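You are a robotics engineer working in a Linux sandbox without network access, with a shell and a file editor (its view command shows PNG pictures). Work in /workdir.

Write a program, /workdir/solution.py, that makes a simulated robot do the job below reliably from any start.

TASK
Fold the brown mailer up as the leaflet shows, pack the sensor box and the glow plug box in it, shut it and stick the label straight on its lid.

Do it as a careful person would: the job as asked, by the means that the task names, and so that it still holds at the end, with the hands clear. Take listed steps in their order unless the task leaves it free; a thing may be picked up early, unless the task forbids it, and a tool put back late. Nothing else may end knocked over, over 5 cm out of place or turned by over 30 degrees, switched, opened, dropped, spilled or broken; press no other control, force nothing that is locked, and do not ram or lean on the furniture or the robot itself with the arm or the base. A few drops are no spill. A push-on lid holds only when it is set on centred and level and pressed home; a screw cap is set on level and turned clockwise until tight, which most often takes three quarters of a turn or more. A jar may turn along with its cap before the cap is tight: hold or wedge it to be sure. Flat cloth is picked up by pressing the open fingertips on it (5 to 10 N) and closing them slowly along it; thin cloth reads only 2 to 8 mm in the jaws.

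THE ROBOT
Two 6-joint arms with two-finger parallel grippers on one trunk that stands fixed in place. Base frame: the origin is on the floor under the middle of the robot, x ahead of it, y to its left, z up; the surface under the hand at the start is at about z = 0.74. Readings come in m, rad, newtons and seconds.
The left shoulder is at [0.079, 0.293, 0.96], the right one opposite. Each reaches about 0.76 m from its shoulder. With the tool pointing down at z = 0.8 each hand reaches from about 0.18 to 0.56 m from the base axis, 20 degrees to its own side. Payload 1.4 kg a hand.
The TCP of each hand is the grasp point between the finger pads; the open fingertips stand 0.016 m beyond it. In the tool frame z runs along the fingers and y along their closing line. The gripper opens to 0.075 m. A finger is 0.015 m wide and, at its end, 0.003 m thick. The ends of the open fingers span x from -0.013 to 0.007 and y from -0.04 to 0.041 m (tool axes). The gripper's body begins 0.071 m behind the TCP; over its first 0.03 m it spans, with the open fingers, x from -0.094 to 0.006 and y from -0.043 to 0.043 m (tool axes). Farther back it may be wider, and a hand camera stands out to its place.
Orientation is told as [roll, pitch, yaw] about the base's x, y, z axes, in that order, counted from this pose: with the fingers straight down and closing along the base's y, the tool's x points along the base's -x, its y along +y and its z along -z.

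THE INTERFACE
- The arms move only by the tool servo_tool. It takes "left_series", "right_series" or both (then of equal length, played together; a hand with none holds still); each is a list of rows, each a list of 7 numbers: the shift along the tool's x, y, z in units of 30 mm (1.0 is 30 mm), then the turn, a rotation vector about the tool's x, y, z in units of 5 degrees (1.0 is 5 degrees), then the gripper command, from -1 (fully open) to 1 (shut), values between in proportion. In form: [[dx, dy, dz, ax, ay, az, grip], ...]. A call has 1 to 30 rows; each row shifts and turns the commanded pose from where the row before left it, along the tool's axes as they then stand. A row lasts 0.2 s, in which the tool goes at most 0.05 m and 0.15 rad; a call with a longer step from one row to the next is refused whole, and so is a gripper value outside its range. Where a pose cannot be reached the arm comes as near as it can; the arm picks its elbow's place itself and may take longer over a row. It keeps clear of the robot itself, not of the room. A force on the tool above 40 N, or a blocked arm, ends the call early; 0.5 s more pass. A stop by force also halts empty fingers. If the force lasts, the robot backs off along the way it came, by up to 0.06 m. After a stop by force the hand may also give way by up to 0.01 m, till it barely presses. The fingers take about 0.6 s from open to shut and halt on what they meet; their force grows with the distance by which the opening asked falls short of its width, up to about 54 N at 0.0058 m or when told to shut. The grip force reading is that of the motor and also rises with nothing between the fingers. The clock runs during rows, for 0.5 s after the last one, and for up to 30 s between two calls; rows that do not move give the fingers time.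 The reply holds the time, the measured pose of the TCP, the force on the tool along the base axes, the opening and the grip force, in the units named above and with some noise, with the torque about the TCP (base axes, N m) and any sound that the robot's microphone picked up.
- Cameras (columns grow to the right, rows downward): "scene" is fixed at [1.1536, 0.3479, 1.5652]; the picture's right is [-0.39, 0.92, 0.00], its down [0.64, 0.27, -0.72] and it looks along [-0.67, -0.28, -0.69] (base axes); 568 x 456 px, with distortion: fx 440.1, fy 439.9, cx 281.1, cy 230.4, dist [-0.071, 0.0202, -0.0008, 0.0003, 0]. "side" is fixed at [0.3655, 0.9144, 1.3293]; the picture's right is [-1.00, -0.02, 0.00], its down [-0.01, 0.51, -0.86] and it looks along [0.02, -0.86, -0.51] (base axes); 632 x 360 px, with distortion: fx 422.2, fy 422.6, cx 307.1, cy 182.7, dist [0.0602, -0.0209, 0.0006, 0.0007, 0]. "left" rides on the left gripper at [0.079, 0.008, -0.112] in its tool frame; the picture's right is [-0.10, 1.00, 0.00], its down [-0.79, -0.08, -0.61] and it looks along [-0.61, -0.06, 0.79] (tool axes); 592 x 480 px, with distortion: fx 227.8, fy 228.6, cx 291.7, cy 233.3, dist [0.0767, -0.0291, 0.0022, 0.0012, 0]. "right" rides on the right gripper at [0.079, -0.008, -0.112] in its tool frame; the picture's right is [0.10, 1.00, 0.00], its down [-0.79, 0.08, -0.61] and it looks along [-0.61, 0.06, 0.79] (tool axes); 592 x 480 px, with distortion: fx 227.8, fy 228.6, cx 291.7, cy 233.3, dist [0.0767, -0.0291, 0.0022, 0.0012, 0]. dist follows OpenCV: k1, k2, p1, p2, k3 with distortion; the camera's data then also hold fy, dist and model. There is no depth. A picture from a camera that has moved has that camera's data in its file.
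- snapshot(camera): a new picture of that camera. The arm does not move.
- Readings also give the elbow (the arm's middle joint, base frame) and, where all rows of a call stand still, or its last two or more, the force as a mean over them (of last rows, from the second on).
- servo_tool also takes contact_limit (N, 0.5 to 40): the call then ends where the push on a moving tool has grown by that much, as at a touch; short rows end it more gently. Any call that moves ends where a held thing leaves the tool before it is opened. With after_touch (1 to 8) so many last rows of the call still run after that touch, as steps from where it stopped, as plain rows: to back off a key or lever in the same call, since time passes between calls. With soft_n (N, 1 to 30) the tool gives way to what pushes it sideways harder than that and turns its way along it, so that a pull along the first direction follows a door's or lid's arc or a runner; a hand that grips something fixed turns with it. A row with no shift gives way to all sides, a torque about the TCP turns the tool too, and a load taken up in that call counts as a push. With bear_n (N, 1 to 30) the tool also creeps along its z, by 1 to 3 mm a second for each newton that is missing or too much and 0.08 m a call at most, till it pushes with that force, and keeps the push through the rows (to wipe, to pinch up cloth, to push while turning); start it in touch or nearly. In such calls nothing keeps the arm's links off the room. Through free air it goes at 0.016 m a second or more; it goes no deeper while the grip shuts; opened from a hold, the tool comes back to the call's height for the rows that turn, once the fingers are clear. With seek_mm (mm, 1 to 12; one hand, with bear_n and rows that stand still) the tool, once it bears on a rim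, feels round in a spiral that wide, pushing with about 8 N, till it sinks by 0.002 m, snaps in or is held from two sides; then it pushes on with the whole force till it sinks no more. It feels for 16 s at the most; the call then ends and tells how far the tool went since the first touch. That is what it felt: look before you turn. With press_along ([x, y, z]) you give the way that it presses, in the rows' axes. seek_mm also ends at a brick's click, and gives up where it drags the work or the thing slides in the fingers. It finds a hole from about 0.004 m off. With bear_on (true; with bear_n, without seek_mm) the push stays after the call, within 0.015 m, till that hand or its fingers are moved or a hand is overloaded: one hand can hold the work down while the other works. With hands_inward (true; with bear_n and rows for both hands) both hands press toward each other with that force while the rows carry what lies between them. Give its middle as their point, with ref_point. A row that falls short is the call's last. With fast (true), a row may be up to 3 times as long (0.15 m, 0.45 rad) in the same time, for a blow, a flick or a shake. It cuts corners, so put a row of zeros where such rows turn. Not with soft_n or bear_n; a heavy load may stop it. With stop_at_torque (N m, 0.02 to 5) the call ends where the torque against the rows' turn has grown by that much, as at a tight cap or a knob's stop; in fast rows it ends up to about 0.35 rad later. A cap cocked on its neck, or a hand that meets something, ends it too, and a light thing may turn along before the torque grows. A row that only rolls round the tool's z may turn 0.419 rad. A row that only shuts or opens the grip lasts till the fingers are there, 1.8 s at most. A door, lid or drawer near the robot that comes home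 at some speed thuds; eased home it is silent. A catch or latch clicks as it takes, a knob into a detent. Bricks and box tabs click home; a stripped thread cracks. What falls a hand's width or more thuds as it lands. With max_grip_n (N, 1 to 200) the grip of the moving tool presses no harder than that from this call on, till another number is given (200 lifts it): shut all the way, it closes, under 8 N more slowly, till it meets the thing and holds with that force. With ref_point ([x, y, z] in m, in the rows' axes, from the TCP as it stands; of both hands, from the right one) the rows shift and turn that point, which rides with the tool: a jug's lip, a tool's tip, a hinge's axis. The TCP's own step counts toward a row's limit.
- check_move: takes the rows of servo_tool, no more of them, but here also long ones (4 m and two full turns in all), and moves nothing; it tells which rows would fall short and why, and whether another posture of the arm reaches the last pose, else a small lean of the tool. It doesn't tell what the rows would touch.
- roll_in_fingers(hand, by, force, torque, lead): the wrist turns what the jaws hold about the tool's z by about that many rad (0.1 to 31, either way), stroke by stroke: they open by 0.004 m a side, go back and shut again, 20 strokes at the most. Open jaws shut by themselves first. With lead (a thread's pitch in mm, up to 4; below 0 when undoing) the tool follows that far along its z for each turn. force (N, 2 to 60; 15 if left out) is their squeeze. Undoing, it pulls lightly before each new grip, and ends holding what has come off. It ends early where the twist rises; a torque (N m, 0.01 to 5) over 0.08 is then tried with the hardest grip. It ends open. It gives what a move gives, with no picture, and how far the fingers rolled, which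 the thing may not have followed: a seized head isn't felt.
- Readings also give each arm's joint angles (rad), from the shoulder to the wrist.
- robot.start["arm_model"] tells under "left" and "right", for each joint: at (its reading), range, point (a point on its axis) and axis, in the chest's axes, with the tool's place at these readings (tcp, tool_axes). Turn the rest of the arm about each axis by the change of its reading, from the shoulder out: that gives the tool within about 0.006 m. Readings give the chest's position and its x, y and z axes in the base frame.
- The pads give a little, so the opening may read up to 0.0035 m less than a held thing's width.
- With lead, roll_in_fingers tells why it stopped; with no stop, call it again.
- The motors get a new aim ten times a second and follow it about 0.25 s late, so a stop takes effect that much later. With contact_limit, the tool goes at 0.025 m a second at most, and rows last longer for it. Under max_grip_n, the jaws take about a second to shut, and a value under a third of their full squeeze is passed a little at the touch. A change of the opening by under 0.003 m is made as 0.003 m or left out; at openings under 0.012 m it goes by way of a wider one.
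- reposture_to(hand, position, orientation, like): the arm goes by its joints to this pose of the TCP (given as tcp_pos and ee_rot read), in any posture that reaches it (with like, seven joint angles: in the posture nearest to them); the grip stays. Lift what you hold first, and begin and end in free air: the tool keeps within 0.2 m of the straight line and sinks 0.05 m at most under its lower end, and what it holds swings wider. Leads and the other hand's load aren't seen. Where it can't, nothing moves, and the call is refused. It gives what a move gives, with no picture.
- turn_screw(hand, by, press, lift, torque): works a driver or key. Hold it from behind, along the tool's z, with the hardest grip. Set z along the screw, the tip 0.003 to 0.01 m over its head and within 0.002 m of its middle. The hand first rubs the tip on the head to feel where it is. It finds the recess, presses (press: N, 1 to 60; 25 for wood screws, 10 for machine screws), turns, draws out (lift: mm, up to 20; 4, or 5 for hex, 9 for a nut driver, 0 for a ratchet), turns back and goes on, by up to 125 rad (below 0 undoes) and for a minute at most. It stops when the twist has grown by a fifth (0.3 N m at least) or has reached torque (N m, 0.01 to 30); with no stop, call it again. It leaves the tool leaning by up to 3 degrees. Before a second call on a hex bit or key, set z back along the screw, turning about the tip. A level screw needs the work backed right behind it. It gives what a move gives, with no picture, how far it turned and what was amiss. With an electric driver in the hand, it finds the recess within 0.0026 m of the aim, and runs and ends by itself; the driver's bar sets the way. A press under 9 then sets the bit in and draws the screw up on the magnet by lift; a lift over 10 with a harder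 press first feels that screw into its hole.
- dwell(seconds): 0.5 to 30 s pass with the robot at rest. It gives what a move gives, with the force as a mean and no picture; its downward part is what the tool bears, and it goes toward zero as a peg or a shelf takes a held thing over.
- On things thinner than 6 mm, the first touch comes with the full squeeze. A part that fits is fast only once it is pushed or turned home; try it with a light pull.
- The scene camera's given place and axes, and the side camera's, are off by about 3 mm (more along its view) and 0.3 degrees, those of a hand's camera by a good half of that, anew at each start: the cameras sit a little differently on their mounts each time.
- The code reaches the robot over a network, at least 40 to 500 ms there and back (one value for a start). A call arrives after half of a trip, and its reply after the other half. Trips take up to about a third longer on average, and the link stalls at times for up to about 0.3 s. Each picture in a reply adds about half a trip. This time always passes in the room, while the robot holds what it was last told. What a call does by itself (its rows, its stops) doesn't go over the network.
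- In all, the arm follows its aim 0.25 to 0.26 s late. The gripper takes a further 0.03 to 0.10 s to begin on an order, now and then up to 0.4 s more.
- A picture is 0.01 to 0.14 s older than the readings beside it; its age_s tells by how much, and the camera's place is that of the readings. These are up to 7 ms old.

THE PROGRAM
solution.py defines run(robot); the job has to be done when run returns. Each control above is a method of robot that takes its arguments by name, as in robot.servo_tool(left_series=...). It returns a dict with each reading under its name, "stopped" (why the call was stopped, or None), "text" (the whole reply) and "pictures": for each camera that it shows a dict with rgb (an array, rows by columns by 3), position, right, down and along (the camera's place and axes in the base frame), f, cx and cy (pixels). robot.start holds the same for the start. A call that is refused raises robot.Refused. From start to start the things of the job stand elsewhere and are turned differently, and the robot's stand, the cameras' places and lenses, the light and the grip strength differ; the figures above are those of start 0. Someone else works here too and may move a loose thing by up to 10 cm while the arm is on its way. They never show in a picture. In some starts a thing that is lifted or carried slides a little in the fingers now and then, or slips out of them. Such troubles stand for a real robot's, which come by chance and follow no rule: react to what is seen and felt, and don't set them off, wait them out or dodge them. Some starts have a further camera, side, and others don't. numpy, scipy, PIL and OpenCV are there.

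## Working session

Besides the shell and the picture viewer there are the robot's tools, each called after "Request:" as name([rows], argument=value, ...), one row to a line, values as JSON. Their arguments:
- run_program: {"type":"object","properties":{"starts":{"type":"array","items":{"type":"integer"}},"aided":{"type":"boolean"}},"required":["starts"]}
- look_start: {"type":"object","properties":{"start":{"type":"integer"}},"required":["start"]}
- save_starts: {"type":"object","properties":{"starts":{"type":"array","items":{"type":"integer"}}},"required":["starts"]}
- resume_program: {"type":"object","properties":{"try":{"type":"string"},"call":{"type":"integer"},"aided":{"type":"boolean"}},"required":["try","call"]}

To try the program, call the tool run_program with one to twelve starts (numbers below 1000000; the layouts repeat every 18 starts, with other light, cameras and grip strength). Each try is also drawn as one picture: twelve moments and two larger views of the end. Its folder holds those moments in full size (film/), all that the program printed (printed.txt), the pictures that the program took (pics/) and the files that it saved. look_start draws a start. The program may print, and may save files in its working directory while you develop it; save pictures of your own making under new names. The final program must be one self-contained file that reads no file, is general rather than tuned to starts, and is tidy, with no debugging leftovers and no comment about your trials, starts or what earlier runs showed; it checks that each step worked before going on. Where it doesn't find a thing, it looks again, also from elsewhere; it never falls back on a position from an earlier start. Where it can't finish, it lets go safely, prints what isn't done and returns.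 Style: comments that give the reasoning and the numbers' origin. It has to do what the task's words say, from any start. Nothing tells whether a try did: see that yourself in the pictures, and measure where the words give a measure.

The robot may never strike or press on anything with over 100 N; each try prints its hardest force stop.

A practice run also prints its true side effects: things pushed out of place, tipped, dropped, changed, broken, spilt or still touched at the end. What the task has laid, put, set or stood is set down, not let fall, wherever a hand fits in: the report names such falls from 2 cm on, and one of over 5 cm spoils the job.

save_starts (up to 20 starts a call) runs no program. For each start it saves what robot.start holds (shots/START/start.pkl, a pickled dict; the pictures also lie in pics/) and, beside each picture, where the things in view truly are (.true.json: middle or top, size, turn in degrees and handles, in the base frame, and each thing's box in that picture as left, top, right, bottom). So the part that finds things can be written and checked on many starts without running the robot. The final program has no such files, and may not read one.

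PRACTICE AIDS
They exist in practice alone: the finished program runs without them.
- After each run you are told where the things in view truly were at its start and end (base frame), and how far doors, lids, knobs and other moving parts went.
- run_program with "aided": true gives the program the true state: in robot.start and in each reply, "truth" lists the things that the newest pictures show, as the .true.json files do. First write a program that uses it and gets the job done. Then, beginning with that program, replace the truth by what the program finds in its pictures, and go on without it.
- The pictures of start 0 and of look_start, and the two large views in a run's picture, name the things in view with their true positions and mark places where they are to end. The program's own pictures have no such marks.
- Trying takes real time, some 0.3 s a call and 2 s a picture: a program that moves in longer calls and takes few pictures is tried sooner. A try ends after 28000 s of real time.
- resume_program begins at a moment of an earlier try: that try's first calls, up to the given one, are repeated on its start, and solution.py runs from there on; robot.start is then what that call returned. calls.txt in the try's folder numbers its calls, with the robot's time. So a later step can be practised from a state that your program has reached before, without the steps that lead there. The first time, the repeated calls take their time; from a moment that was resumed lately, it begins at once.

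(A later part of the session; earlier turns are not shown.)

View /workdir/tmp/a.png

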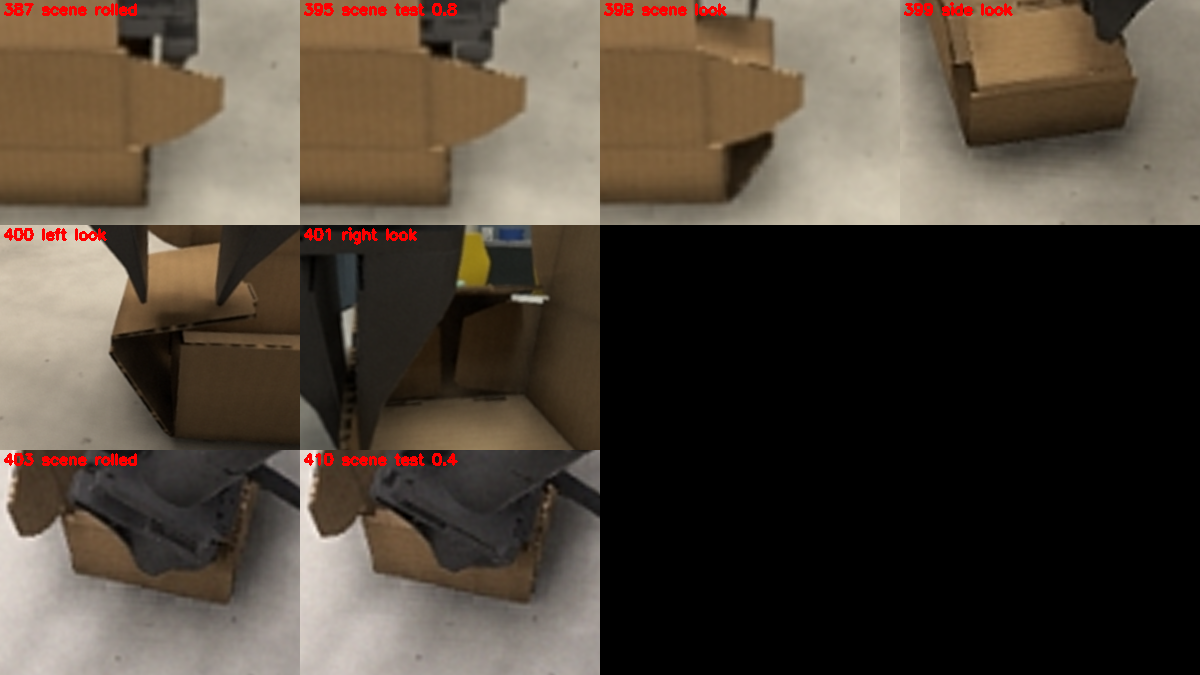

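```bash
cd /workdir && wc -l src/*.py dev/*.py && cat src/10_base.py src/20_kin.py src/25_shape.py
```

```text
    92 src/10_base.py
   101 src/20_kin.py
    60 src/25_shape.py
   106 src/30_mailer.py
   308 src/40_vision.py
   266 src/50_rig.py
   175 src/60_aims.py
    71 src/70_watch.py
   371 src/75_handle.py
   316 src/80_job.py
    57 dev/base0.py
   192 dev/bench.py
    11 dev/build.py
    14 dev/drift.py
    13 dev/dry.py
    23 dev/e1.py
    27 dev/e2.py
    17 dev/e3.py
    32 dev/e4.py
    26 dev/e5.py
    19 dev/e6.py
     7 dev/e7.py
     9 dev/e8.py
     9 dev/e9.py
    56 dev/fit0.py
    56 dev/flow.py
    12 dev/gaze.py
   132 dev/harness.py
    36 dev/kin.py
    25 dev/lib.py
    10 dev/mont.py
    38 dev/off.py
    57 dev/reach.py
    12 dev/rel.py
    60 dev/search.py
    15 dev/show.py
    17 dev/strokes.py
    15 dev/vis0.py
     7 dev/x10.py
    18 dev/x8.py
    16 dev/x9.py
     4 dev/x9a.py
     4 dev/x9b.py
  2912 total
from contextlib import suppress
from functools import partial

import cv2
import numpy as np
from scipy.ndimage import map_coordinates
from scipy.spatial.transform import Rotation

HANDS = ("left", "right")
OTHER = {"left": "right", "right": "left"}
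TABLE = 0.740                      # height of the table top, from the robot's description
X, Y, Z = np.eye(3)
DOWN = np.diag([-1.0, 1.0, -1.0])  # tool axes at roll = pitch = yaw = 0
rad, deg = np.radians, np.degrees


class Failed(Exception):
    """A step could not be done; the text says which."""


class Blocked(Failed):
    """No free way was found for an arm."""


class Moved(Failed):
    """A thing is no longer where the hand set out for."""


# ------------------------------------------------------------------ geometry

def unit(v):
    v = np.asarray(v, float)
    return v / np.maximum(np.linalg.norm(v, axis=-1, keepdims=True), 1e-12)


def turn(w):
    """Rotation matrix of a rotation vector."""
    return cv2.Rodrigues(np.asarray(w, float))[0]


def turn_of(R):
    """Rotation vector of a rotation matrix."""
    return Rotation.from_matrix(R).as_rotvec()


def pose(p=(0, 0, 0), R=None):
    T = np.eye(4)
    T[:3, 3] = p
    if R is not None:
        T[:3, :3] = R
    return T


def about(point, w):
    """The rigid motion that turns by the rotation vector w about a point."""
    R = turn(w)
    return pose(point - R @ point, R)


def inverse(T):
    return pose(-T[:3, :3].T @ T[:3, 3], T[:3, :3].T)


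def apply(T, P):
    return np.asarray(P, float) @ T[:3, :3].T + T[:3, 3]


def shifted(T, d):
    return pose(T[:3, 3] + d, T[:3, :3])


def between(A, B, t):
    """The pose a share t of the way from A to B."""
    R = A[:3, :3] @ turn(t * turn_of(A[:3, :3].T @ B[:3, :3]))
    return pose(A[:3, 3] + t * (B[:3, 3] - A[:3, 3]), R)


def gap(A, B):
    """Distance and angle between two poses."""
    return np.linalg.norm(A[:3, 3] - B[:3, 3]), np.linalg.norm(turn_of(A[:3, :3].T @ B[:3, :3]))


def heading(a):
    return np.array([np.cos(a), np.sin(a), 0.0])


def wrap(a, period=2 * np.pi):
    return (a + period / 2) % period - period / 2


def mm(*v):
    return np.array(v, float) / 1000


# ------------------------------------------------------------------ kinematics

JOINTS = [0, 1, 3, 4, 5, 6]        # the third of the seven listed joints is fixed
TIP = pose([0, 0, 0.016])          # fingertips in the tool frame; all hand poses below are of this point
LINK_KG = np.array([0, 1.2, 0.8, 0.4, 0.35, 0.8])   # rough masses, only to give the sag its shape

# What separates an arm's readings from where it truly is, with the spread expected of each term:
# joint zero errors, tilt and shift of the arm's foot, sag of joints 2 to 5 per N m of gravity
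# load, and the seat of the hand camera (turn, shift).
ARM_SPREAD = np.r_[[0.012, 0.025, 0.03, 0.045, 0.03, 0.03], [0.02, 0.02, 0.001], [0.005] * 3,
                   [0.001, 0.003, 0.015, 0.015], [0.004] * 3, [0.0018] * 3]
NO_ERROR = np.zeros(len(ARM_SPREAD))


class Chain:
    """One arm as a chain of six turning joints, from robot.start["arm_model"].

    Joint angles and poses may come in stacks, so that many can be judged at once.
    """

    def __init__(self, model, chest):
        self.at = np.array(model["at"])[JOINTS]
        self.range = np.array(model["range"])[JOINTS]
        self.point = np.array(model["point"])[JOINTS] + chest
        self.axis = unit(np.array(model["axis"])[JOINTS])
        self.skew = np.cross(np.eye(3), self.axis[:, None])
        axes = Rotation.from_matrix(np.array(model["tool_axes"]).T).as_matrix()
        self.tool = pose(np.array(model["tcp"]) + chest, axes) @ TIP
        self.rest_load = self.load(self.at)
        # With the upper arm upright and all else level and ahead, the links' lengths can be read off.
        T, points, _ = self.links(rad([0, 0, 90, 0, 90, 0]))
        self.mirror = np.array([1, np.sign(self.axis[0, 2]), 1])
        self.shoulder, self.upper, self.fore = points[1] - points[0], points[2] - points[1], points[3] - points[2]
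        self.wrist = points[4, 0] - points[3, 0]
        self.hub = apply(inverse(T), points[3] + self.wrist * X)     # where the last two axes cross

    def links(self, q):
        """Fingertip pose, and a point and the direction of each joint's axis."""
        a = (q - self.at)[..., None, None]
        steps = np.zeros(q.shape + (4, 4))
        steps[..., :3, :3] = np.eye(3) + np.sin(a) * self.skew + (1 - np.cos(a)) * (self.skew @ self.skew)
        steps[..., :3, 3] = self.point - (steps[..., :3, :3] @ self.point[..., None])[..., 0]
        steps[..., 3, 3] = 1
        for i in range(1, 6):
            steps[..., i, :, :] = steps[..., i - 1, :, :] @ steps[..., i, :, :]
        R = steps[..., :3, :3]
        points = (R @ self.point[..., None])[..., 0] + steps[..., :3, 3]
        return steps[..., 5, :, :] @ self.tool, points, (R @ self.axis[..., None])[..., 0]

    def load(self, q):
        """Gravity's torque on each joint."""
        T, points, axes = self.links(q)
        centres = np.vstack([points[1:], apply(T, [-0.044, 0, -0.135])])
        moment = np.cumsum((LINK_KG[:, None] * centres)[::-1], 0)[::-1]
        lever = moment - np.cumsum(LINK_KG[::-1])[::-1, None] * points
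        return 9.8 * (axes[:, 1] * lever[:, 0] - axes[:, 0] * lever[:, 1])

    def offsets(self, q, error):
        sag = np.r_[0, error[12:16], 0] * (self.load(q) - self.rest_load)
        return error[:6] + sag

    def foot(self, error):
        return shifted(about(self.point[0], error[6:9]), error[9:12])

    def tip(self, q, error=None):
        """Fingertip pose at joint readings q: as read, or the true one if the errors are given."""
        if error is None:
            return self.links(q)[0]
        return self.foot(error) @ self.links(q + self.offsets(q, error))[0]

    def jacobian(self, q):
        T, points, axes = self.links(q)
        return np.swapaxes(np.concatenate([np.cross(axes, T[..., None, :3, 3] - points), axes], -1), -1, -2)

    def angles(self, T):
        """The joint angles of a faultless arm for a fingertip pose; NaN beyond its length."""
        hub = (T[..., :3, :3] @ self.hub + T[..., :3, 3] - self.point[0]) * self.mirror
        x, z = T[..., :3, 0] * self.mirror, T[..., :3, 2] * self.mirror
        out = unit(hub * [1, 1, 0])
        pitch = wrap(np.arctan2(-z[..., 2], (z * out).sum(-1)) - np.pi / 2) + np.pi / 2
        r = (hub * out).sum(-1) - self.shoulder[0] - self.wrist * np.cos(pitch)
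        h = hub[..., 2] - self.shoulder[2] + self.wrist * np.sin(pitch)
        a, b, c = np.linalg.norm(self.upper), np.linalg.norm(self.fore), np.hypot(r, h)
        cosine = (a * a + c * c - b * b) / (2 * a * c)
        lift = np.arctan2(r, h) - np.arccos(np.where(np.abs(cosine) < 0.995, cosine, np.nan))
        fore = np.arctan2(a * np.cos(lift) - h, r - a * np.sin(lift)) + np.arctan2(self.fore[2], self.fore[0])
        x0 = -out * np.sin(pitch)[..., None] - Z * np.cos(pitch)[..., None]
        return np.stack([np.arctan2(hub[..., 1], hub[..., 0]), lift, fore - lift + np.pi / 2, pitch - fore,
                         np.arccos((z * np.cross(Z, out)).sum(-1)),
                         np.arctan2((np.cross(x0, x) * z).sum(-1), (x0 * x).sum(-1))], -1)

    def solve(self, T, error):
        """The joint readings at which the fingertips truly have this pose."""
        q = self.angles(inverse(self.foot(error)) @ T)
        return q - self.offsets(q - error[:6], error)

    def margin(self, q):
        """Radians left to the nearest joint end; negative for what cannot be reached."""
        return np.nan_to_num(np.minimum(q - self.range[:, 0], self.range[:, 1] - q).min(-1), nan=-1.0)


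# ------------------------------------------------------------------ the robot's shape

def _hand_balls():
    """Balls (x, y, z, radius in mm, from the fingertips) that fill a hand with its fingers shut.

    The outline was measured in pictures that one hand took of the other.
    """
    balls = [(2, 0, -5, 5), (-1, 0, -17, 9), (-1, 0, -33, 12), (-20, 0, -33, 10), (-38, 0, -50, 11)]
    balls += [(x, y, -55, 13) for x in (-1, -20) for y in (-7, 7)]                       # fingers
    balls += [(x, y, -83, 17) for x in (-80, -55, -28, -3) for y in (-31, -10, 10, 31)]  # slide plate
    balls += [(x, y, -66, 10) for x in (-86, -65) for y in (-14, 14)] + [(-82, 0, -110, 17)]
    balls += [(-44, 0, z, 31) for z in (-120, -145, -170)]                               # wrist
    balls += [(x, 0, -137, 7) for x in (0, 20, 40, 60)] + [(86, 0, -136, 19)]            # camera on its stalk
    return np.array(balls, float) / 1000


HAND_BALLS = _hand_balls()
FINGER_BALLS = 9


def block(frame, low, high):
    """An obstacle: a box between two corners in a frame."""
    return inverse(frame), np.array(low, float), np.array(high, float)


BEAM = block(np.eye(4), [-0.08, -0.435, 0.807], [0.163, 0.435, 0.857])     # the trunk's cross beam
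TABLE_TOP = block(np.eye(4), [-1, -1, 0], [2, 1, TABLE])
NO_LOAD = np.zeros((0, 4))


def arm_balls(chain, q, width, load=NO_LOAD):
    """Centres and radii of balls that fill an arm from the elbow on, at true joint angles q."""
    T, points, axes = chain.links(q)
    fingers, spread = HAND_BALLS[:FINGER_BALLS], np.array([0, width / 2, 0, 0])
    hand = np.vstack([fingers + spread, fingers - spread, HAND_BALLS[FINGER_BALLS:], load])
    hub = T[..., :3, :3] @ chain.hub + T[..., :3, 3]
    elbow, wrist, out = points[..., 2, :], points[..., 3, :], unit(points[..., 4, :] - hub)
    arm = [elbow + t * (wrist - elbow) for t in np.linspace(0, 1, 9)]
    arm += [hub + out * d for d in (0, 0.03, 0.055)] + [(hub + wrist) / 2]
    centres = hand[:, :3] @ np.swapaxes(T[..., :3, :3], -1, -2) + T[..., None, :3, 3]
    return np.concatenate([centres, np.stack(arm, -2)], -2), np.r_[hand[:, 3], [0.034] * len(arm)]


def apart(a, b):
    """The gap between two sets of balls."""
    distance = np.linalg.norm(a[0][..., :, None, :] - b[0][..., None, :, :], axis=-1)
    return (distance - a[1][:, None] - b[1]).min((-1, -2))


def clearance(balls, blocks):
    """The gap between a set of balls and the nearest of some obstacles."""
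    least = np.ones(balls[0].shape[:-2])
    for back, low, high in blocks:
        centres = apply(back, balls[0])
        outside = np.maximum(low - centres, centres - high)
        distance = np.linalg.norm(np.maximum(outside, 0), axis=-1) + np.minimum(outside.max(-1), 0)
        least = np.minimum(least, (distance - balls[1]).min(-1))
    return least
```

```bash
cd /workdir && cat src/30_mailer.py src/50_rig.py
```

```text
# ------------------------------------------------------------------ the mailer's shape
# Measured on rectified pictures of the flat blank, in mm. The mailer's frame has its origin under
# the middle of the floor panel, x along the front wall to the right and y toward the lid.

CARD = 0.0028                      # thickness
SIDE_X, TOP_X, INNER_X, END_X = 93.4, 160.2, 167.1, 231.5   # creases and end of a side wall
EAR_X, EAR_END, WING_X = 90.0, 139.5, 82.0
WALL_Y, LID_Y, TUCK_Y, TUCK_END, FRONT_END = 54.0, 121.0, 225.2, 286.0, 120.3


def _panels():
    """name: (parent, point on the crease, crease axis, outline)."""
    def whole(half):
        return half + [(-x, y) for x, y in half[::-1]]

    corner = [(57 + 20 * np.cos(a), 265.8 + 20 * np.sin(a)) for a in rad([0, 22, 45, 68, 90])]
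    ear = [(EAR_X, 58), (EAR_END, 59), (EAR_END, 102), (116, 117), (EAR_X, 118)]
    panels = {
        "floor": (None, (0, 0), X, whole([(SIDE_X, -WALL_Y), (SIDE_X, WALL_Y)])),
        "front": ("floor", (0, -WALL_Y), -X,
                  whole([(0.1, -109.5), (8, -112.5), (11, -FRONT_END), (EAR_X, -FRONT_END), (EAR_X, -WALL_Y)])),
        "back": ("floor", (0, WALL_Y), X, whole([(EAR_X, WALL_Y), (EAR_X, LID_Y)])),
        "lid": ("back", (0, LID_Y), X, whole([(WING_X, LID_Y), (WING_X, TUCK_Y)])),
        "tuck": ("lid", (0, TUCK_Y), X, whole([(77, TUCK_Y)] + corner)),
    }
    sided = {
        "front ear": ("front", EAR_X, [(x, -y) for x, y in ear]),
        "back ear": ("back", EAR_X, ear),
        "wing": ("lid", WING_X, [(WING_X, 123.5), (95, 125.5), (105, 131), (120, 143.6), (EAR_END, 167.5),
                                 (EAR_END, 198), (WING_X, 219.3)]),
        "outer": ("floor", SIDE_X, [(SIDE_X, -55.2), (TOP_X, -55.2), (TOP_X, 55.2), (SIDE_X, 55.2)]),
        "top": ("outer", TOP_X, [(TOP_X, -51.5), (INNER_X, -51.3), (INNER_X, 51.3), (TOP_X, 51.5)]),
        "inner": ("top", INNER_X, [(INNER_X, -51.3), (END_X, -48), (END_X, 48), (INNER_X, 51.3)]),
    }
    for side, s in (("left", -1), ("right", 1)):
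        for name, (parent, x, outline) in sided.items():
            parent = parent if parent in panels else f"{side} {parent}"
            panels[f"{side} {name}"] = (parent, (s * x, 0), -s * Y, [(s * a, b) for a, b in outline])
    return {name: (parent, mm(*point, CARD * 500), axis, np.array(outline) / 1000)
            for name, (parent, point, axis, outline) in panels.items()}


PANELS = _panels()
NAMES = list(PANELS)
CREASES = NAMES[1:]
SIDE = {"left": -1, "right": 1}    # sign of x in the mailer's frame


def _rim(step=0.006):
    """Points along every panel's outline: panel number, place and outward normal, all unfolded."""
    owner, place, normal = [], [], []
    for k, name in enumerate(NAMES):
        outline = PANELS[name][3]
        way = np.sign(cv2.contourArea(outline.astype(np.float32), oriented=True))
        for a, b in zip(outline, np.roll(outline, -1, 0)):
            n = int(round(np.linalg.norm(b - a) / step))
            for t in (np.arange(n) + 0.5) / max(n, 1):
                owner.append(k)
                place.append([*(a + t * (b - a)), CARD / 2])
                normal.append(way * unit([b[1] - a[1], a[0] - b[0], 0]))
    return np.array(owner), np.array(place), np.array(normal)


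RIM_OWNER, RIM_PLACE, RIM_NORMAL = _rim()


def frame_at(place):
    """The frame on the table at x, y, yaw; for rows of them, a stack of frames."""
    place = np.asarray(place, float)
    frame = np.broadcast_to(pose(TABLE * Z), place.shape[:-1] + (4, 4)).copy()
    c, s = np.cos(place[..., 2]), np.sin(place[..., 2])
    frame[..., 0, 0], frame[..., 0, 1], frame[..., 1, 0], frame[..., 1, 1] = c, -s, s, c
    frame[..., :2, 3] = place[..., :2]
    return frame


def place_of(frame):
    return np.r_[frame[:2, 3], np.arctan2(frame[1, 0], frame[0, 0])]


def panel_poses(state):
    """Where each panel's unfolded coordinates lie. state: x, y, yaw, then the creases' angles."""
    poses = {"floor": frame_at(state[:3])}
    for name, angle in zip(CREASES, state[3:]):
        parent, point, axis, _ = PANELS[name]
        poses[name] = poses[parent] @ about(point, axis * angle)
    return poses


def panel_blocks(state, names=NAMES):
    poses = panel_poses(state)
    return [block(poses[name], [*PANELS[name][3].min(0), 0], [*PANELS[name][3].max(0), CARD]) for name in names]


def fine_outline(name, step=0.02):
    """A panel's outline with enough points to bend with a lens's distortion."""
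    outline = PANELS[name][3]
    return np.vstack([np.linspace(a, b, int(np.linalg.norm(b - a) / step) + 1, endpoint=False)
                      for a, b in zip(outline, np.roll(outline, -1, 0))])


OUTLINES = {name: fine_outline(name) for name in NAMES}

BOXES = {"glow plug box": mm(115, 30, 19), "sensor box": mm(75, 42, 21)}


# ------------------------------------------------------------------ moving the arms

FULL_OPENING = 0.075
ROWS_PER_CALL, ROW_TIME = 30, 0.2
# Ways round things, shortest first: how far the hand rises, draws back toward its shoulder and steps aside.
DETOURS = sorted(((rise, back, aside) for rise in (0, 0.04, 0.1, 0.18, 0.25) for back in (0, 0.05, 0.11)
                  for aside in (0, 0.06, 0.14)), key=lambda way: np.dot(way, [1, 1.2, 1.4]))
# Friction keeps each joint this far behind its aim (rad), so the aim is led by as much.
LAG = np.array([0.003, 0.012, 0.010, 0.006, 0.006, 0.006])
# N m per rad between a joint and its aim, from pressing on the table and reading the force.
STIFFNESS = np.array([80.0, 80.0, 80.0, 10.0, 10.0, 10.0])
# Rad per N m between a motor and its link: pressed on the table, the tips read 3 to 8 mm too low.
FLEX = np.array([0.0005, 0.0007, 0.0005, 0.008, 0.010, 0.010])


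def tool(point, to_camera, lean=0.0, toward=None):
    """A fingertip pose. Upright, the fingers point down and the camera stands out along to_camera;
    from there the wrist is leant by `lean` degrees toward the level direction `toward`."""
    x = unit([to_camera[0], to_camera[1], 0])
    R = np.array([x, np.cross(-Z, x), -Z]).T
    if lean:
        R = turn(rad(lean) * np.cross(Z, unit(x if toward is None else toward))) @ R
    return pose(point, R)


class Aim:
    """A waypoint: the fingertips' pose, the opening (None keeps it), and the force and torque
    that they are to put on the work there."""

    def __init__(self, at, width=None, force=(0, 0, 0), torque=(0, 0, 0)):
        self.at, self.width, self.push = at, width, np.r_[force, torque].astype(float)

    def within(self, frame):
        R = frame[:3, :3]
        return Aim(frame @ self.at, self.width, R @ self.push[:3], R @ self.push[3:])

    def moved(self, d):
        return Aim(shifted(self.at, d), self.width)

    def pushing(self, force):
        return Aim(self.at, self.width, force)


class Arm:
    """What is known of one arm's command; the rows of servo_tool are steps from the last one."""

    def __init__(self, chain, joints):
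        self.chain, self.width = chain, FULL_OPENING
        self.load = NO_LOAD                 # balls that fill what the hand carries
        self.restart(joints)

    def restart(self, joints):
        self.q = joints.copy()              # where the joints are meant to be
        self.push = np.zeros(6)
        self.lead = np.zeros(6)             # against friction
        self.late = False
        self.aim = self.chain.tip(joints)   # the pose that the robot has been given

    @property
    def knot(self):
        return np.r_[self.q, self.push, self.width]

    def wound(self, knot):
        """The joint aims that make the soft joints deliver a knot's force."""
        return knot[:6] + self.chain.jacobian(knot[:6]).T @ knot[6:12] * (1 / STIFFNESS + FLEX)

    def bend(self):
        """How much farther the motors have turned than the links, under the present force."""
        return self.chain.jacobian(self.q).T @ self.push * FLEX

    def row(self, knot):
        """The row that leads to a knot of a path: six joint positions, force, torque and opening."""
        self.lead = np.clip(self.lead + 2 * (knot[:6] - self.q), -LAG, LAG)
        self.q, self.push, self.width = knot[:6], knot[6:12], knot[12]
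        aim = self.chain.tip(np.clip(self.wound(knot) + self.lead, *(self.chain.range + [0.004, -0.004]).T))
        # A row may not be longer than 0.05 m and 0.15 rad; what is left over goes into the next.
        length = max(np.divide(gap(self.aim @ inverse(TIP), aim @ inverse(TIP)), [0.045, 0.14]))
        self.late = length > 1
        aim = between(self.aim, aim, 1 / length) if self.late else aim
        step = TIP @ inverse(self.aim) @ aim @ inverse(TIP)
        self.aim = aim
        grip = np.clip(1 - 2 * self.width / FULL_OPENING, -1, 1)
        return [*(step[:3, 3] / 0.03).tolist(), *(deg(turn_of(step[:3, :3])) / 5).tolist(), float(grip)]


class Rig:
    """The robot, moved in true base-frame poses of the fingertips."""

    def __init__(self, robot):
        self.robot, self.reading = robot, robot.start
        chest = np.array(self.reading["chest position"])
        self.chains = {hand: Chain(self.reading["arm_model"][hand], chest) for hand in HANDS}
        self.arms = {hand: Arm(self.chains[hand], self.joints(hand)) for hand in HANDS}
        self.tracker = Tracker(self.chains)
        self.fixed_cameras = [c for c in ("scene", "side") if c in robot.start["pictures"]]

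    def joints(self, hand):
        return np.array(self.reading[hand + "_joint angles"])[JOINTS]

    def width(self, hand):
        return self.reading[hand + "_gripper_width"]

    def force(self, hand):
        return np.array(self.reading[hand + "_contact_force"])

    def tip(self, hand):
        """Where the fingertips are."""
        return self.chains[hand].tip(self.joints(hand) - self.arms[hand].bend(), self.tracker[hand])

    def goal(self, hand):
        """Where they were last sent."""
        return self.chains[hand].tip(self.arms[hand].q, self.tracker[hand])

    def behind(self, hand):
        return (self.goal(hand) - self.tip(hand))[:3, 3]

    def view(self, camera, picture=None):
        picture = picture or self.robot.snapshot(camera=camera)["pictures"][camera]
        view = View(camera, picture, {hand: self.joints(hand) for hand in HANDS})
        self.tracker.place(view)
        return view

    def plan(self, hand, aims, speed):
        """Knots, a row apart, along straight lines through the aims."""
        arm, error = self.arms[hand], self.tracker[hand]
        knot, last, path = arm.knot, self.goal(hand), []
        for aim in aims:
            start, end = knot[6:], np.r_[aim.push, knot[12] if aim.width is None else aim.width]
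            change = end - start
            distance, angle = gap(last, aim.at)
            distance = max(distance, np.linalg.norm(change[:3]) / 700)   # the arm gives about 700 N/m
            angle += 0.02 * np.linalg.norm(change[:3])                   # and the wrist up to 0.02 rad/N
            rows = max(distance / (speed * ROW_TIME), angle / min(0.11, speed * ROW_TIME * 8), abs(change[6]) / 0.025)
            rows = max(1, int(np.ceil(rows - 1e-6)))
            for i in range(1, rows + 1):
                q = arm.chain.solve(between(last, aim.at, i / rows), error)
                if arm.chain.margin(q) < 0:
                    raise Failed(f"the {hand} hand cannot reach where it has to go")
                knot = np.r_[q, start + change * i / rows]
                path.append(knot)
            last = aim.at
        return path

    def balls(self, hand, q=None, width=None):
        """Balls that fill an arm where it is meant to be, or at other joint readings."""
        arm, error = self.arms[hand], self.tracker[hand]
        q = (arm.q if q is None else q) + arm.chain.offsets(arm.q, error)
        centres, radii = arm_balls(arm.chain, q, arm.width if width is None else width, arm.load)
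        return apply(arm.chain.foot(error), centres), radii

    def check_room(self, paths):
        balls = {hand: self.balls(hand, paths[hand][:, :6], paths[hand][:, 12].max()) if hand in paths
                 else self.balls(hand) for hand in HANDS}
        # The robot itself judges the poses that it is given, which lie up to 9 cm beyond a pressing hand.
        given = [arm_balls(self.chains[hand], np.array([self.arms[hand].wound(knot) for knot in path]), path[:, 12].max())
                 for hand, path in paths.items()]
        if apart(*balls.values()).min() < 0.006 or min(clearance(b, [BEAM]).min() for b in [*balls.values(), *given]) < 0.002:
            raise Failed("the arm would touch the robot")

    def play(self, paths, **options):
        """Runs joint paths of one or both arms together; the shorter one is stretched."""
        count = max(len(path) for path in paths.values())
        for hand, path in paths.items():
            knots = np.vstack([self.arms[hand].knot, path])
            at = np.linspace(0, len(path), count + 1)[1:]
            paths[hand] = np.array([np.interp(at, np.arange(len(knots)), column) for column in knots.T]).T
        self.check_room(paths)
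        rows = {hand: [self.arms[hand].row(knot) for knot in path] for hand, path in paths.items()}
        while any(self.arms[hand].late for hand in paths):
            count += 1
            for hand, path in paths.items():
                rows[hand].append(self.arms[hand].row(path[-1]))
        for first in range(0, count, ROWS_PER_CALL):
            series = {hand + "_series": rows[hand][first:first + ROWS_PER_CALL] for hand in paths}
            before = {hand: self.joints(hand) for hand in HANDS}
            self.reading = self.robot.servo_tool(**series, **options)
            short = [hand for hand in paths if any(key.startswith(hand + " hand out of reach") for key in self.reading)]
            if self.reading["stopped"] or short:
                # The robot has dropped the old command and goes on from where the arm stands.
                holds = {hand: [self.arms[hand].knot] for hand in HANDS if hand not in paths and self.arms[hand].push.any()}
                for hand in HANDS if self.reading["stopped"] else paths:
                    self.arms[hand].restart(self.joints(hand) if hand in paths else before[hand])
                if holds and self.reading["stopped"]:
                    self.play({hand: path * 3 for hand, path in holds.items()})
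                return False
        return True

    def move(self, hand, aims, speed=0.15, **options):
        return self.move_both({hand: aims}, speed, **options)

    def move_both(self, ways, speed=0.15, **options):
        return self.play({hand: self.plan(hand, aims, speed) for hand, aims in ways.items()}, **options)

    def grip(self, hand, width, **options):
        self.play({hand: [np.r_[self.arms[hand].knot[:12], width]]}, **options)

    def correction(self, hand, axes):
        """The change of force, along the given axes, that would bring the fingertips to their goal."""
        J = self.chains[hand].jacobian(self.arms[hand].q)[:3]
        give = axes @ (J * (1 / STIFFNESS + FLEX)) @ J.T @ axes.T
        return np.linalg.solve(give, axes @ self.behind(hand)) @ axes

    def drive(self, hand, aims, step=0.014, axes=(X, Y, Z), limit=16.0, tolerance=0.003, tries=3, **options):
        """Follows a path against a load; tells whether the hand got to its end. The arm gives
        3 to 7 mm a newton, so after each short step the force is raised by what it fell behind."""
        arm, axes = self.arms[hand], np.array(axes)
        stops, last, width = [], self.goal(hand), arm.width
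        for aim in aims:
            n = max(1, int(np.ceil(np.dot(gap(last, aim.at), [1, 0.05]) / step - 0.3)))
            new = width if aim.width is None else aim.width
            stops += [Aim(between(last, aim.at, t), width + t * (new - width)) for t in np.arange(1, n + 1) / n]
            last, width = aim.at, new
        halts = 0
        for i, stop in enumerate(stops + (stops[-1:] or [Aim(last)]) * tries):
            if i >= len(stops) and np.linalg.norm(axes @ self.behind(hand)) < tolerance:
                return True
            force = arm.push[:3] + 0.9 * self.correction(hand, axes)
            halts += not self.move(hand, [stop.pushing(force * min(1, limit / (np.linalg.norm(force) + 1e-9)))], 0.1, **options)
            if halts > 2:
                raise Failed(f"the {hand} arm is held up")
        return np.linalg.norm(axes @ self.behind(hand)) < 2 * tolerance

    def travel(self, hand, aim, obstacles, room=0.015):
        """Goes through free air, joint by joint, by the first of some detours that keeps clear."""
        arm, chain, error = self.arms[hand], self.chains[hand], self.tracker[hand]
        width = arm.width if aim.width is None else aim.width
        ends = self.goal(hand), aim.at
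        last = chain.solve(aim.at, error)
        if chain.margin(last) < 0:
            raise Failed(f"the {hand} hand cannot reach where it has to go")
        other, best = self.balls(OTHER[hand]), (-room, None)
        for rise, back, aside in DETOURS:
            level = max(T[2, 3] for T in ends) + rise
            stops = [chain.solve(shifted(T, Z * (level - T[2, 3]) - SIDE[hand] * aside * Y
                                         + back * unit((chain.point[0] - T[:3, 3]) * [1, 1, 0])), error)
                     for T in ends if rise or back or aside]
            stops = [arm.q] + [np.clip(q, *(chain.range + [0.05, -0.05]).T) for q in stops if not np.isnan(q).any()] + [last]
            q = np.vstack([np.linspace(a, b, self._rows(chain, a, b) + 1)[1:] for a, b in zip(stops, stops[1:])])
            balls = self.balls(hand, np.vstack([arm.q, q]), max(width, arm.width))
            to_robot = np.minimum(clearance(balls, [BEAM]), apart(balls, other) - 0.012)
            if to_robot[1:].min() < 0.003:
                continue
            # Near its ends a way may be as tight as the ends themselves are.
            gaps = np.minimum(clearance(balls, obstacles), to_robot)
            slack = 0.002 * np.arange(len(gaps)) - 0.004
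            allowed = np.minimum(room, np.minimum(gaps[0] + slack, gaps[-1] + slack[::-1]))
            best = max(best, ((gaps - allowed).min(), q), key=lambda pair: pair[0])
            if best[0] >= 0:
                break
        q = best[1]
        if q is None:
            raise Blocked(f"the {hand} hand finds no free way")
        done = self.play({hand: np.c_[q, np.zeros((len(q), 6)), np.linspace(arm.width, width, len(q) + 1)[1:]]})
        # A stop leaves the robot's own command a little off ours. In free air the joints show by how much.
        if done and (np.abs(self.joints(hand) - arm.q) > 0.008 + 1.5 * LAG).any():
            arm.aim, arm.q = chain.tip(self.joints(hand) + arm.lead), self.joints(hand)
            self.play({hand: [np.r_[last, np.zeros(6), width]] * 2})
        return done

    @staticmethod
    def _rows(chain, a, b):
        """Rows for a move between two joint positions, at 0.2 m and 0.6 rad a second at most."""
        poses = chain.tip(np.linspace(a, b, 7))
        return 1 + int(6 * max(max(np.divide(gap(A, B), [0.04, 0.12])) for A, B in zip(poses, poses[1:])))
```

```bash
cd /workdir && cat src/60_aims.py src/70_watch.py
```

```text
# ------------------------------------------------------------------ hand poses
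# All paths are written in mm for the mailer's right side and mirrored for its left.


def at(side, point, camera, lean=0, toward=0, width=0.0):
    """An aim in the mailer's frame; camera and toward are headings in degrees from its x."""
    flip = np.array([SIDE[side], 1, 1])
    return Aim(tool(flip * point / 1000, flip * heading(rad(camera)), lean, flip * heading(rad(toward))), width / 1000)


def on_panel(name, point, **angles):
    """Where a point of the flat blank (mm) lies in the mailer's frame, with creases at these angles."""
    point = np.array(point, float)
    while name != "floor":
        parent, hinge, axis, _ = PANELS[name]
        point = apply(about(hinge * 1000, axis * rad(angles.get(name.split()[-1], 0))), point)
        name = parent
    return point


def backed(aim, distance):
    """The aim drawn back along the fingers."""
    return aim.moved(-distance * aim.at[:3, 2])


# Where a flat flap is taken by its edge: middle of its crease, way out, length, camera's heading, lean toward it.
EDGES = {"front": ((40, -WALL_Y), -Y, FRONT_END - WALL_Y, 0, 0),
         "tuck": ((35, TUCK_Y), Y, TUCK_END - TUCK_Y, 0, 0),
         "inner": ((INNER_X, -3), X, END_X - INNER_X, -90, 26)}


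def stroke_aim(side, flap, tilt, width=75.0, newtons=0.0):
    """Open jaws astride a flat flap, tilted about the fingertip that presses behind its crease."""
    crease, out, length, camera, lean = EDGES[flap]
    pivot = np.r_[crease, CARD * 1000] - out * 0.65 * (75 - length)
    flip = np.array([SIDE[side], 1, 1])
    upright = at(side, pivot + out * width / 2 + 7 * np.sin(rad(lean)) * Z, camera, lean, camera).at
    tilted = about(flip * pivot / 1000, rad(tilt) * np.cross(flip * out, Z)) @ upright
    force = -newtons * (Z + flip * out * (0.04 + tilt / 400))
    return Aim(tilted, width / 1000, force, np.cross(flip * pivot / 1000 - tilted[:3, 3], force))


def front_aim(angle, r):
    return at("right", on_panel("front", (30, -WALL_Y - r, -2.5), front=angle), 185, np.interp(angle, [20, 120, 165], [48, 66, 60]), -82)


def back_aim(angle, lid, x, y, camera=-44, lean=49, toward=48):
    return at("left", on_panel("tuck", (x, y, -3), back=angle, lid=lid, tuck=8 * (y > TUCK_Y)), camera, lean, toward)


# The finger's way under the tuck and down the rising lid and back wall, as arguments of back_aim.
BACK_START = (0, 0, 80, 290)
BACK = [(0, 0, 65, 274), (4, 3, 64, 272), (10, 8, 66, 262), (18, 12, 68, 212), (30, 14, 68, 210), (45, 17, 68, 203),
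        (55, 16, 66, 180, -55, 52, 56), (70, 12, 64, 152, -70, 52, 65), (90, 3, 60, 126, -75, 46, 68),
        (115, 0, 50, 112, -70, 38, 70), (140, 0, 45, 108, -60, 32, 70), (158, 0, 45, 105, -60, 30, 70)]
# Where the other hand pins the floor meanwhile, leaning out of the rising wall's way.
BACK_PIN = at("left", (0, -32, 2.8), -15, 49, -110)
FRONT_PIN = at("right", (0, 22, 2.8), 180, 8, -175)


def front_grasp(side, wall, x=-44, lean=32, width=None):
    """Jaws across the front wall, 22 mm below its rim, the wrist leaning away from the given side."""
    aim = at(side, (x, -WALL_Y, 46), 180, lean, 180)
    return Aim(about(mm(0, -WALL_Y, 1.4), X * rad(90 - wall)) @ aim.at, width and width / 1000)


def ear_aim(side, wall, angle, lean, off=4, height=16):
    way = {"front": [(-125, 50, -35), (-105, 50, -15), (-100, 50, -15), (-95, 56, -25), (-85, 57, -12)],
           "back": [(-50, 55, 35), (-80, 55, 0), (-90, 55, -10), (-120, 50, -30), (-135, 52, -45)]}[wall]
    point = on_panel(f"right {wall} ear", (130, (WALL_Y + height) * (1 if wall == "back" else -1), -off), ear=angle, **{wall: lean})
    return at(side, point, *(np.interp(angle, [-35, 0, 45, 90, 140], column) for column in np.transpose(way)))


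def roll_aim(side, x, z, lean, width, back=20, y=-10):
    """Jaws across a side wall, with the inner fingertip at x, z."""
    aim = at(side, (x, y, z), -90, np.hypot(lean, back), deg(np.arctan2(-back, lean)), width)
    across = aim.at[:3, 1]
    return aim.moved(across * np.sign(across[0]) * SIDE[side] * width / 2000)


# The way of the inner fingertip over a side wall: x, z, lean outward, opening, lean to the front, y.
ROLL_START = (245, 5, 50, 0, 10, -15)
ROLL = [(210, 5, 50, 0, 10, -20), (182, 22, 50, 0, 12, -20), (160, 55, 46, 0, 18, -15), (130, 85, 42, 10, 25, -10),
        (100, 95, 40, 50, 30, -5), (75, 98, 38, 60, 34, 0), (52, 90, 34, 62, 36, 0), (46, 70, 22, 58, 34, 0),
        (52, 52, 12, 52, 33, 3), (60, 40, 6, 42, 32, 5), (72, 32, 0, 30, 32, 5)]


def side_grasp(side, z, width=None):
    """Jaws across a side wall, the wrist leaning to the front to keep clear of the lid."""
    aim = at(side, (90, 5 - (z - 30) * np.tan(rad(32)), z), -90, 32, -90)
    return Aim(aim.at, width and width / 1000)


def clamp_aim(hand, wall):
    return front_grasp(OTHER[hand], 89) if wall == "front" else side_grasp(hand, 42)


def ridge_aim(side):
    return at(side, (88, 0, 70), 0, 8, 0, 36)


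def box_grasp(flip=1, lean=0, width=None):
    """Jaws across a box's width, in a frame under its middle."""
    return Aim(tool(0.007 * Z, flip * X, lean), width)


# Where the boxes are let go: y, and a tilt that keeps the wrist off the standing lid.
BERTHS = {"glow plug box": (2, 8), "sensor box": (24, 17)}


def berth_aim(name, lean=0):
    y, tilt = BERTHS[name]
    return box_grasp(-1, lean).within(pose(mm(-9, y, 2.8) + BOXES[name][1] / 2 * np.sin(rad(tilt)) * Z, turn(X * rad(tilt))))


def spread_aim(share):
    """The jaws opening from beside the back wall, the hind finger nearly staying where it is."""
    return at("right", (-9, 33 - 16 * share, 12), 180, 12, -90, 54 * share)


def lid_frame(lid, tuck):
    """Takes the mailer's frame along with a tuck that was upright."""
    return about(mm(0, WALL_Y, 1.4 + LID_Y - WALL_Y), X * rad(lid)) @ about(mm(0, WALL_Y, 1.4 + TUCK_Y - WALL_Y), X * rad(tuck))


def tuck_grasp(side, lid, tuck, width=None):
    """Jaws across the tuck, 22 mm from its crease, the wrist leaning out to the side."""
    return Aim(lid_frame(lid, tuck) @ at(side, (42, WALL_Y, 195), 0, 50, 0).at, width and width / 1000)


def wing_aim(side, lid, x, ahead, width):
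    """Jaws across the lid's plane, the front fingertip at x and so many mm ahead of that plane."""
    aim = at(side, (x, WALL_Y - ahead, 123), -13, 70, -13, width)
    across = aim.at[:3, 1] * np.sign(aim.at[1, 1])
    return Aim(lid_frame(lid, 0) @ shifted(aim.at, across * width / 2000), aim.width)


WING = [(127, 16, 56), (120, 36, 58), (102, 46, 60), (80, 44, 58), (60, 38, 50), (46, 32, 42)]


def rim_aim(side):
    """Shut fingertips on a side wall's top, the hand leaning out of the lid's way."""
    return at(side, (91, -5, 71), -120, 35, -15)


def jaw_aim(side, point, lean, width, finger=1, toward=-78):
    """Open jaws one behind the other, with the front fingertip (1) or the hind one (-1) at a point."""
    aim = at(side, np.array(point), 0, lean, toward, width)
    return aim.moved(aim.at[:3, 1] * np.sign(aim.at[1, 1]) * finger * width / 2000)


def tuck_aim(side, lid, tuck, off=3):
    """The front fingertip on the tuck near its edge; the hand turns with the tuck's slope."""
    lean, toward = (np.interp(lid + tuck, [35, 77, 120, 157], way) for way in ([48, 38, 42, 56], [-5, -45, -70, -78]))
    return jaw_aim(side, on_panel("tuck", (15, TUCK_END - 16, -off), back=90, lid=lid, tuck=tuck), lean, 74, 1, toward)


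def label_aim(y, z, pitch, swing, flip, width=None):
    """Jaws over and under the label's near end, in its frame; swing turns the hand in the label's plane."""
    level = np.array([flip * X, -flip * Z, Y]).T
    return Aim(pose(mm(0, y, z), turn(-X * rad(pitch)) @ turn(Z * rad(swing)) @ level), width and width / 1000)


LABEL_SEAT = pose(mm(20, 0, 69))   # the label's frame on the shut lid, as on the leaflet's last picture
LAY = [(-6, 72), (-6, 53), (-18, 34), (-23, 17)]


def label_press(hand, y):
    """Both fingertips on the laid label, side by side across it."""
    return at(hand, (20 * SIDE[hand], y, 68), -90, 10, -90, 30)


LABEL_PIN = at("left", (-20, 22, 68), 0, 25, 20)


# ------------------------------------------------------------------ looking about

class Watcher(Rig):
    """Knows where everything is, and moves the hands between those things."""

    def __init__(self, robot):
        super().__init__(robot)
        self.things = {}        # blocks of what stands on the table beside the mailer
        self.packed = {}        # boxes in the mailer: x, y, yaw in its frame
        self.labelled = False

    def trace(self, *a, **k):
        pass

    def angle(self, crease):
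        return self.tracker.angle(crease)

    def placed(self, aims):
        return [aim.within(self.tracker.frame) for aim in aims]

    def obstacles(self):
        return panel_blocks(self.tracker["mailer"]) + list(self.things.values())

    def comfort(self, hand, poses, width, obstacles, room=0.025, push=None):
        """1 or more where a hand can well take a pose, and push there; 0 or less where it cannot."""
        chain = self.chains[hand]
        q = chain.angles(poses)
        balls = arm_balls(chain, np.nan_to_num(q), width or 0)
        q = q - self.tracker[hand][:6]
        # At 35 degrees the elbow has 5 mm of reach left, at 60 degrees 30 mm.
        scores = [chain.margin(q) / 0.35, (np.nan_to_num(deg(q[:, 2])) - 35) / 25,
                  clearance(balls, [BEAM]) / 0.03, clearance(balls, obstacles) / room]
        if push is not None:
            q = q + (push[:, None] @ chain.jacobian(q))[:, 0] * (1 / STIFFNESS + FLEX)
            scores.append(clearance(arm_balls(chain, np.nan_to_num(q), width or 0), [BEAM]) / 0.025)
        return np.min(scores, 0)

    def reach(self, hand, aim):
        """Travels to an aim in the base frame; an idle other hand makes way if it has to."""
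        obstacles = self.obstacles() + [TABLE_TOP]
        try:
            return self.travel(hand, aim, obstacles)
        except Blocked:
            if self.arms[OTHER[hand]].push.any():
                raise
            self.park(OTHER[hand])
            return self.travel(hand, aim, obstacles)

    def park(self, hand):
        rest = tool([0.30, -0.33 * SIDE[hand], 0.95], -X)
        if gap(self.goal(hand), rest)[0] > 0.02:
            self.travel(hand, Aim(rest), self.obstacles() + [TABLE_TOP])

    def peer(self, hand, target, bearings, rises, distance):
        """Brings a hand's camera to that distance from a point, from the roomiest of these directions (degrees)."""
        chain, poses = self.chains[hand], []
        seat = pose(mm(79, -8 * SIDE[hand], -128), turn(rad([-3.5 * SIDE[hand], -37.7, 0])))
        for bearing in rad(bearings):
            for rise in rad(rises):
                out = np.cos(rise) * heading(bearing) + np.sin(rise) * Z
                camera = tool(target + distance * out, heading(bearing), 90 - deg(rise))
                poses += [camera @ pose(R=turn(Z * roll)) @ inverse(seat) for roll in rad(np.arange(0, 360, 20))]
        score = self.comfort(hand, np.array(poses), FULL_OPENING, self.obstacles() + [TABLE_TOP], 0.04)
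        way = np.abs(np.nan_to_num(chain.angles(np.array(poses))) - self.arms[hand].q).sum(1)
        best = np.argmax(np.minimum(score, 1) - 0.03 * way)
        if score[best] < 0.3:
            return False
        self.reach(hand, Aim(poses[best], FULL_OPENING))
        return True
```

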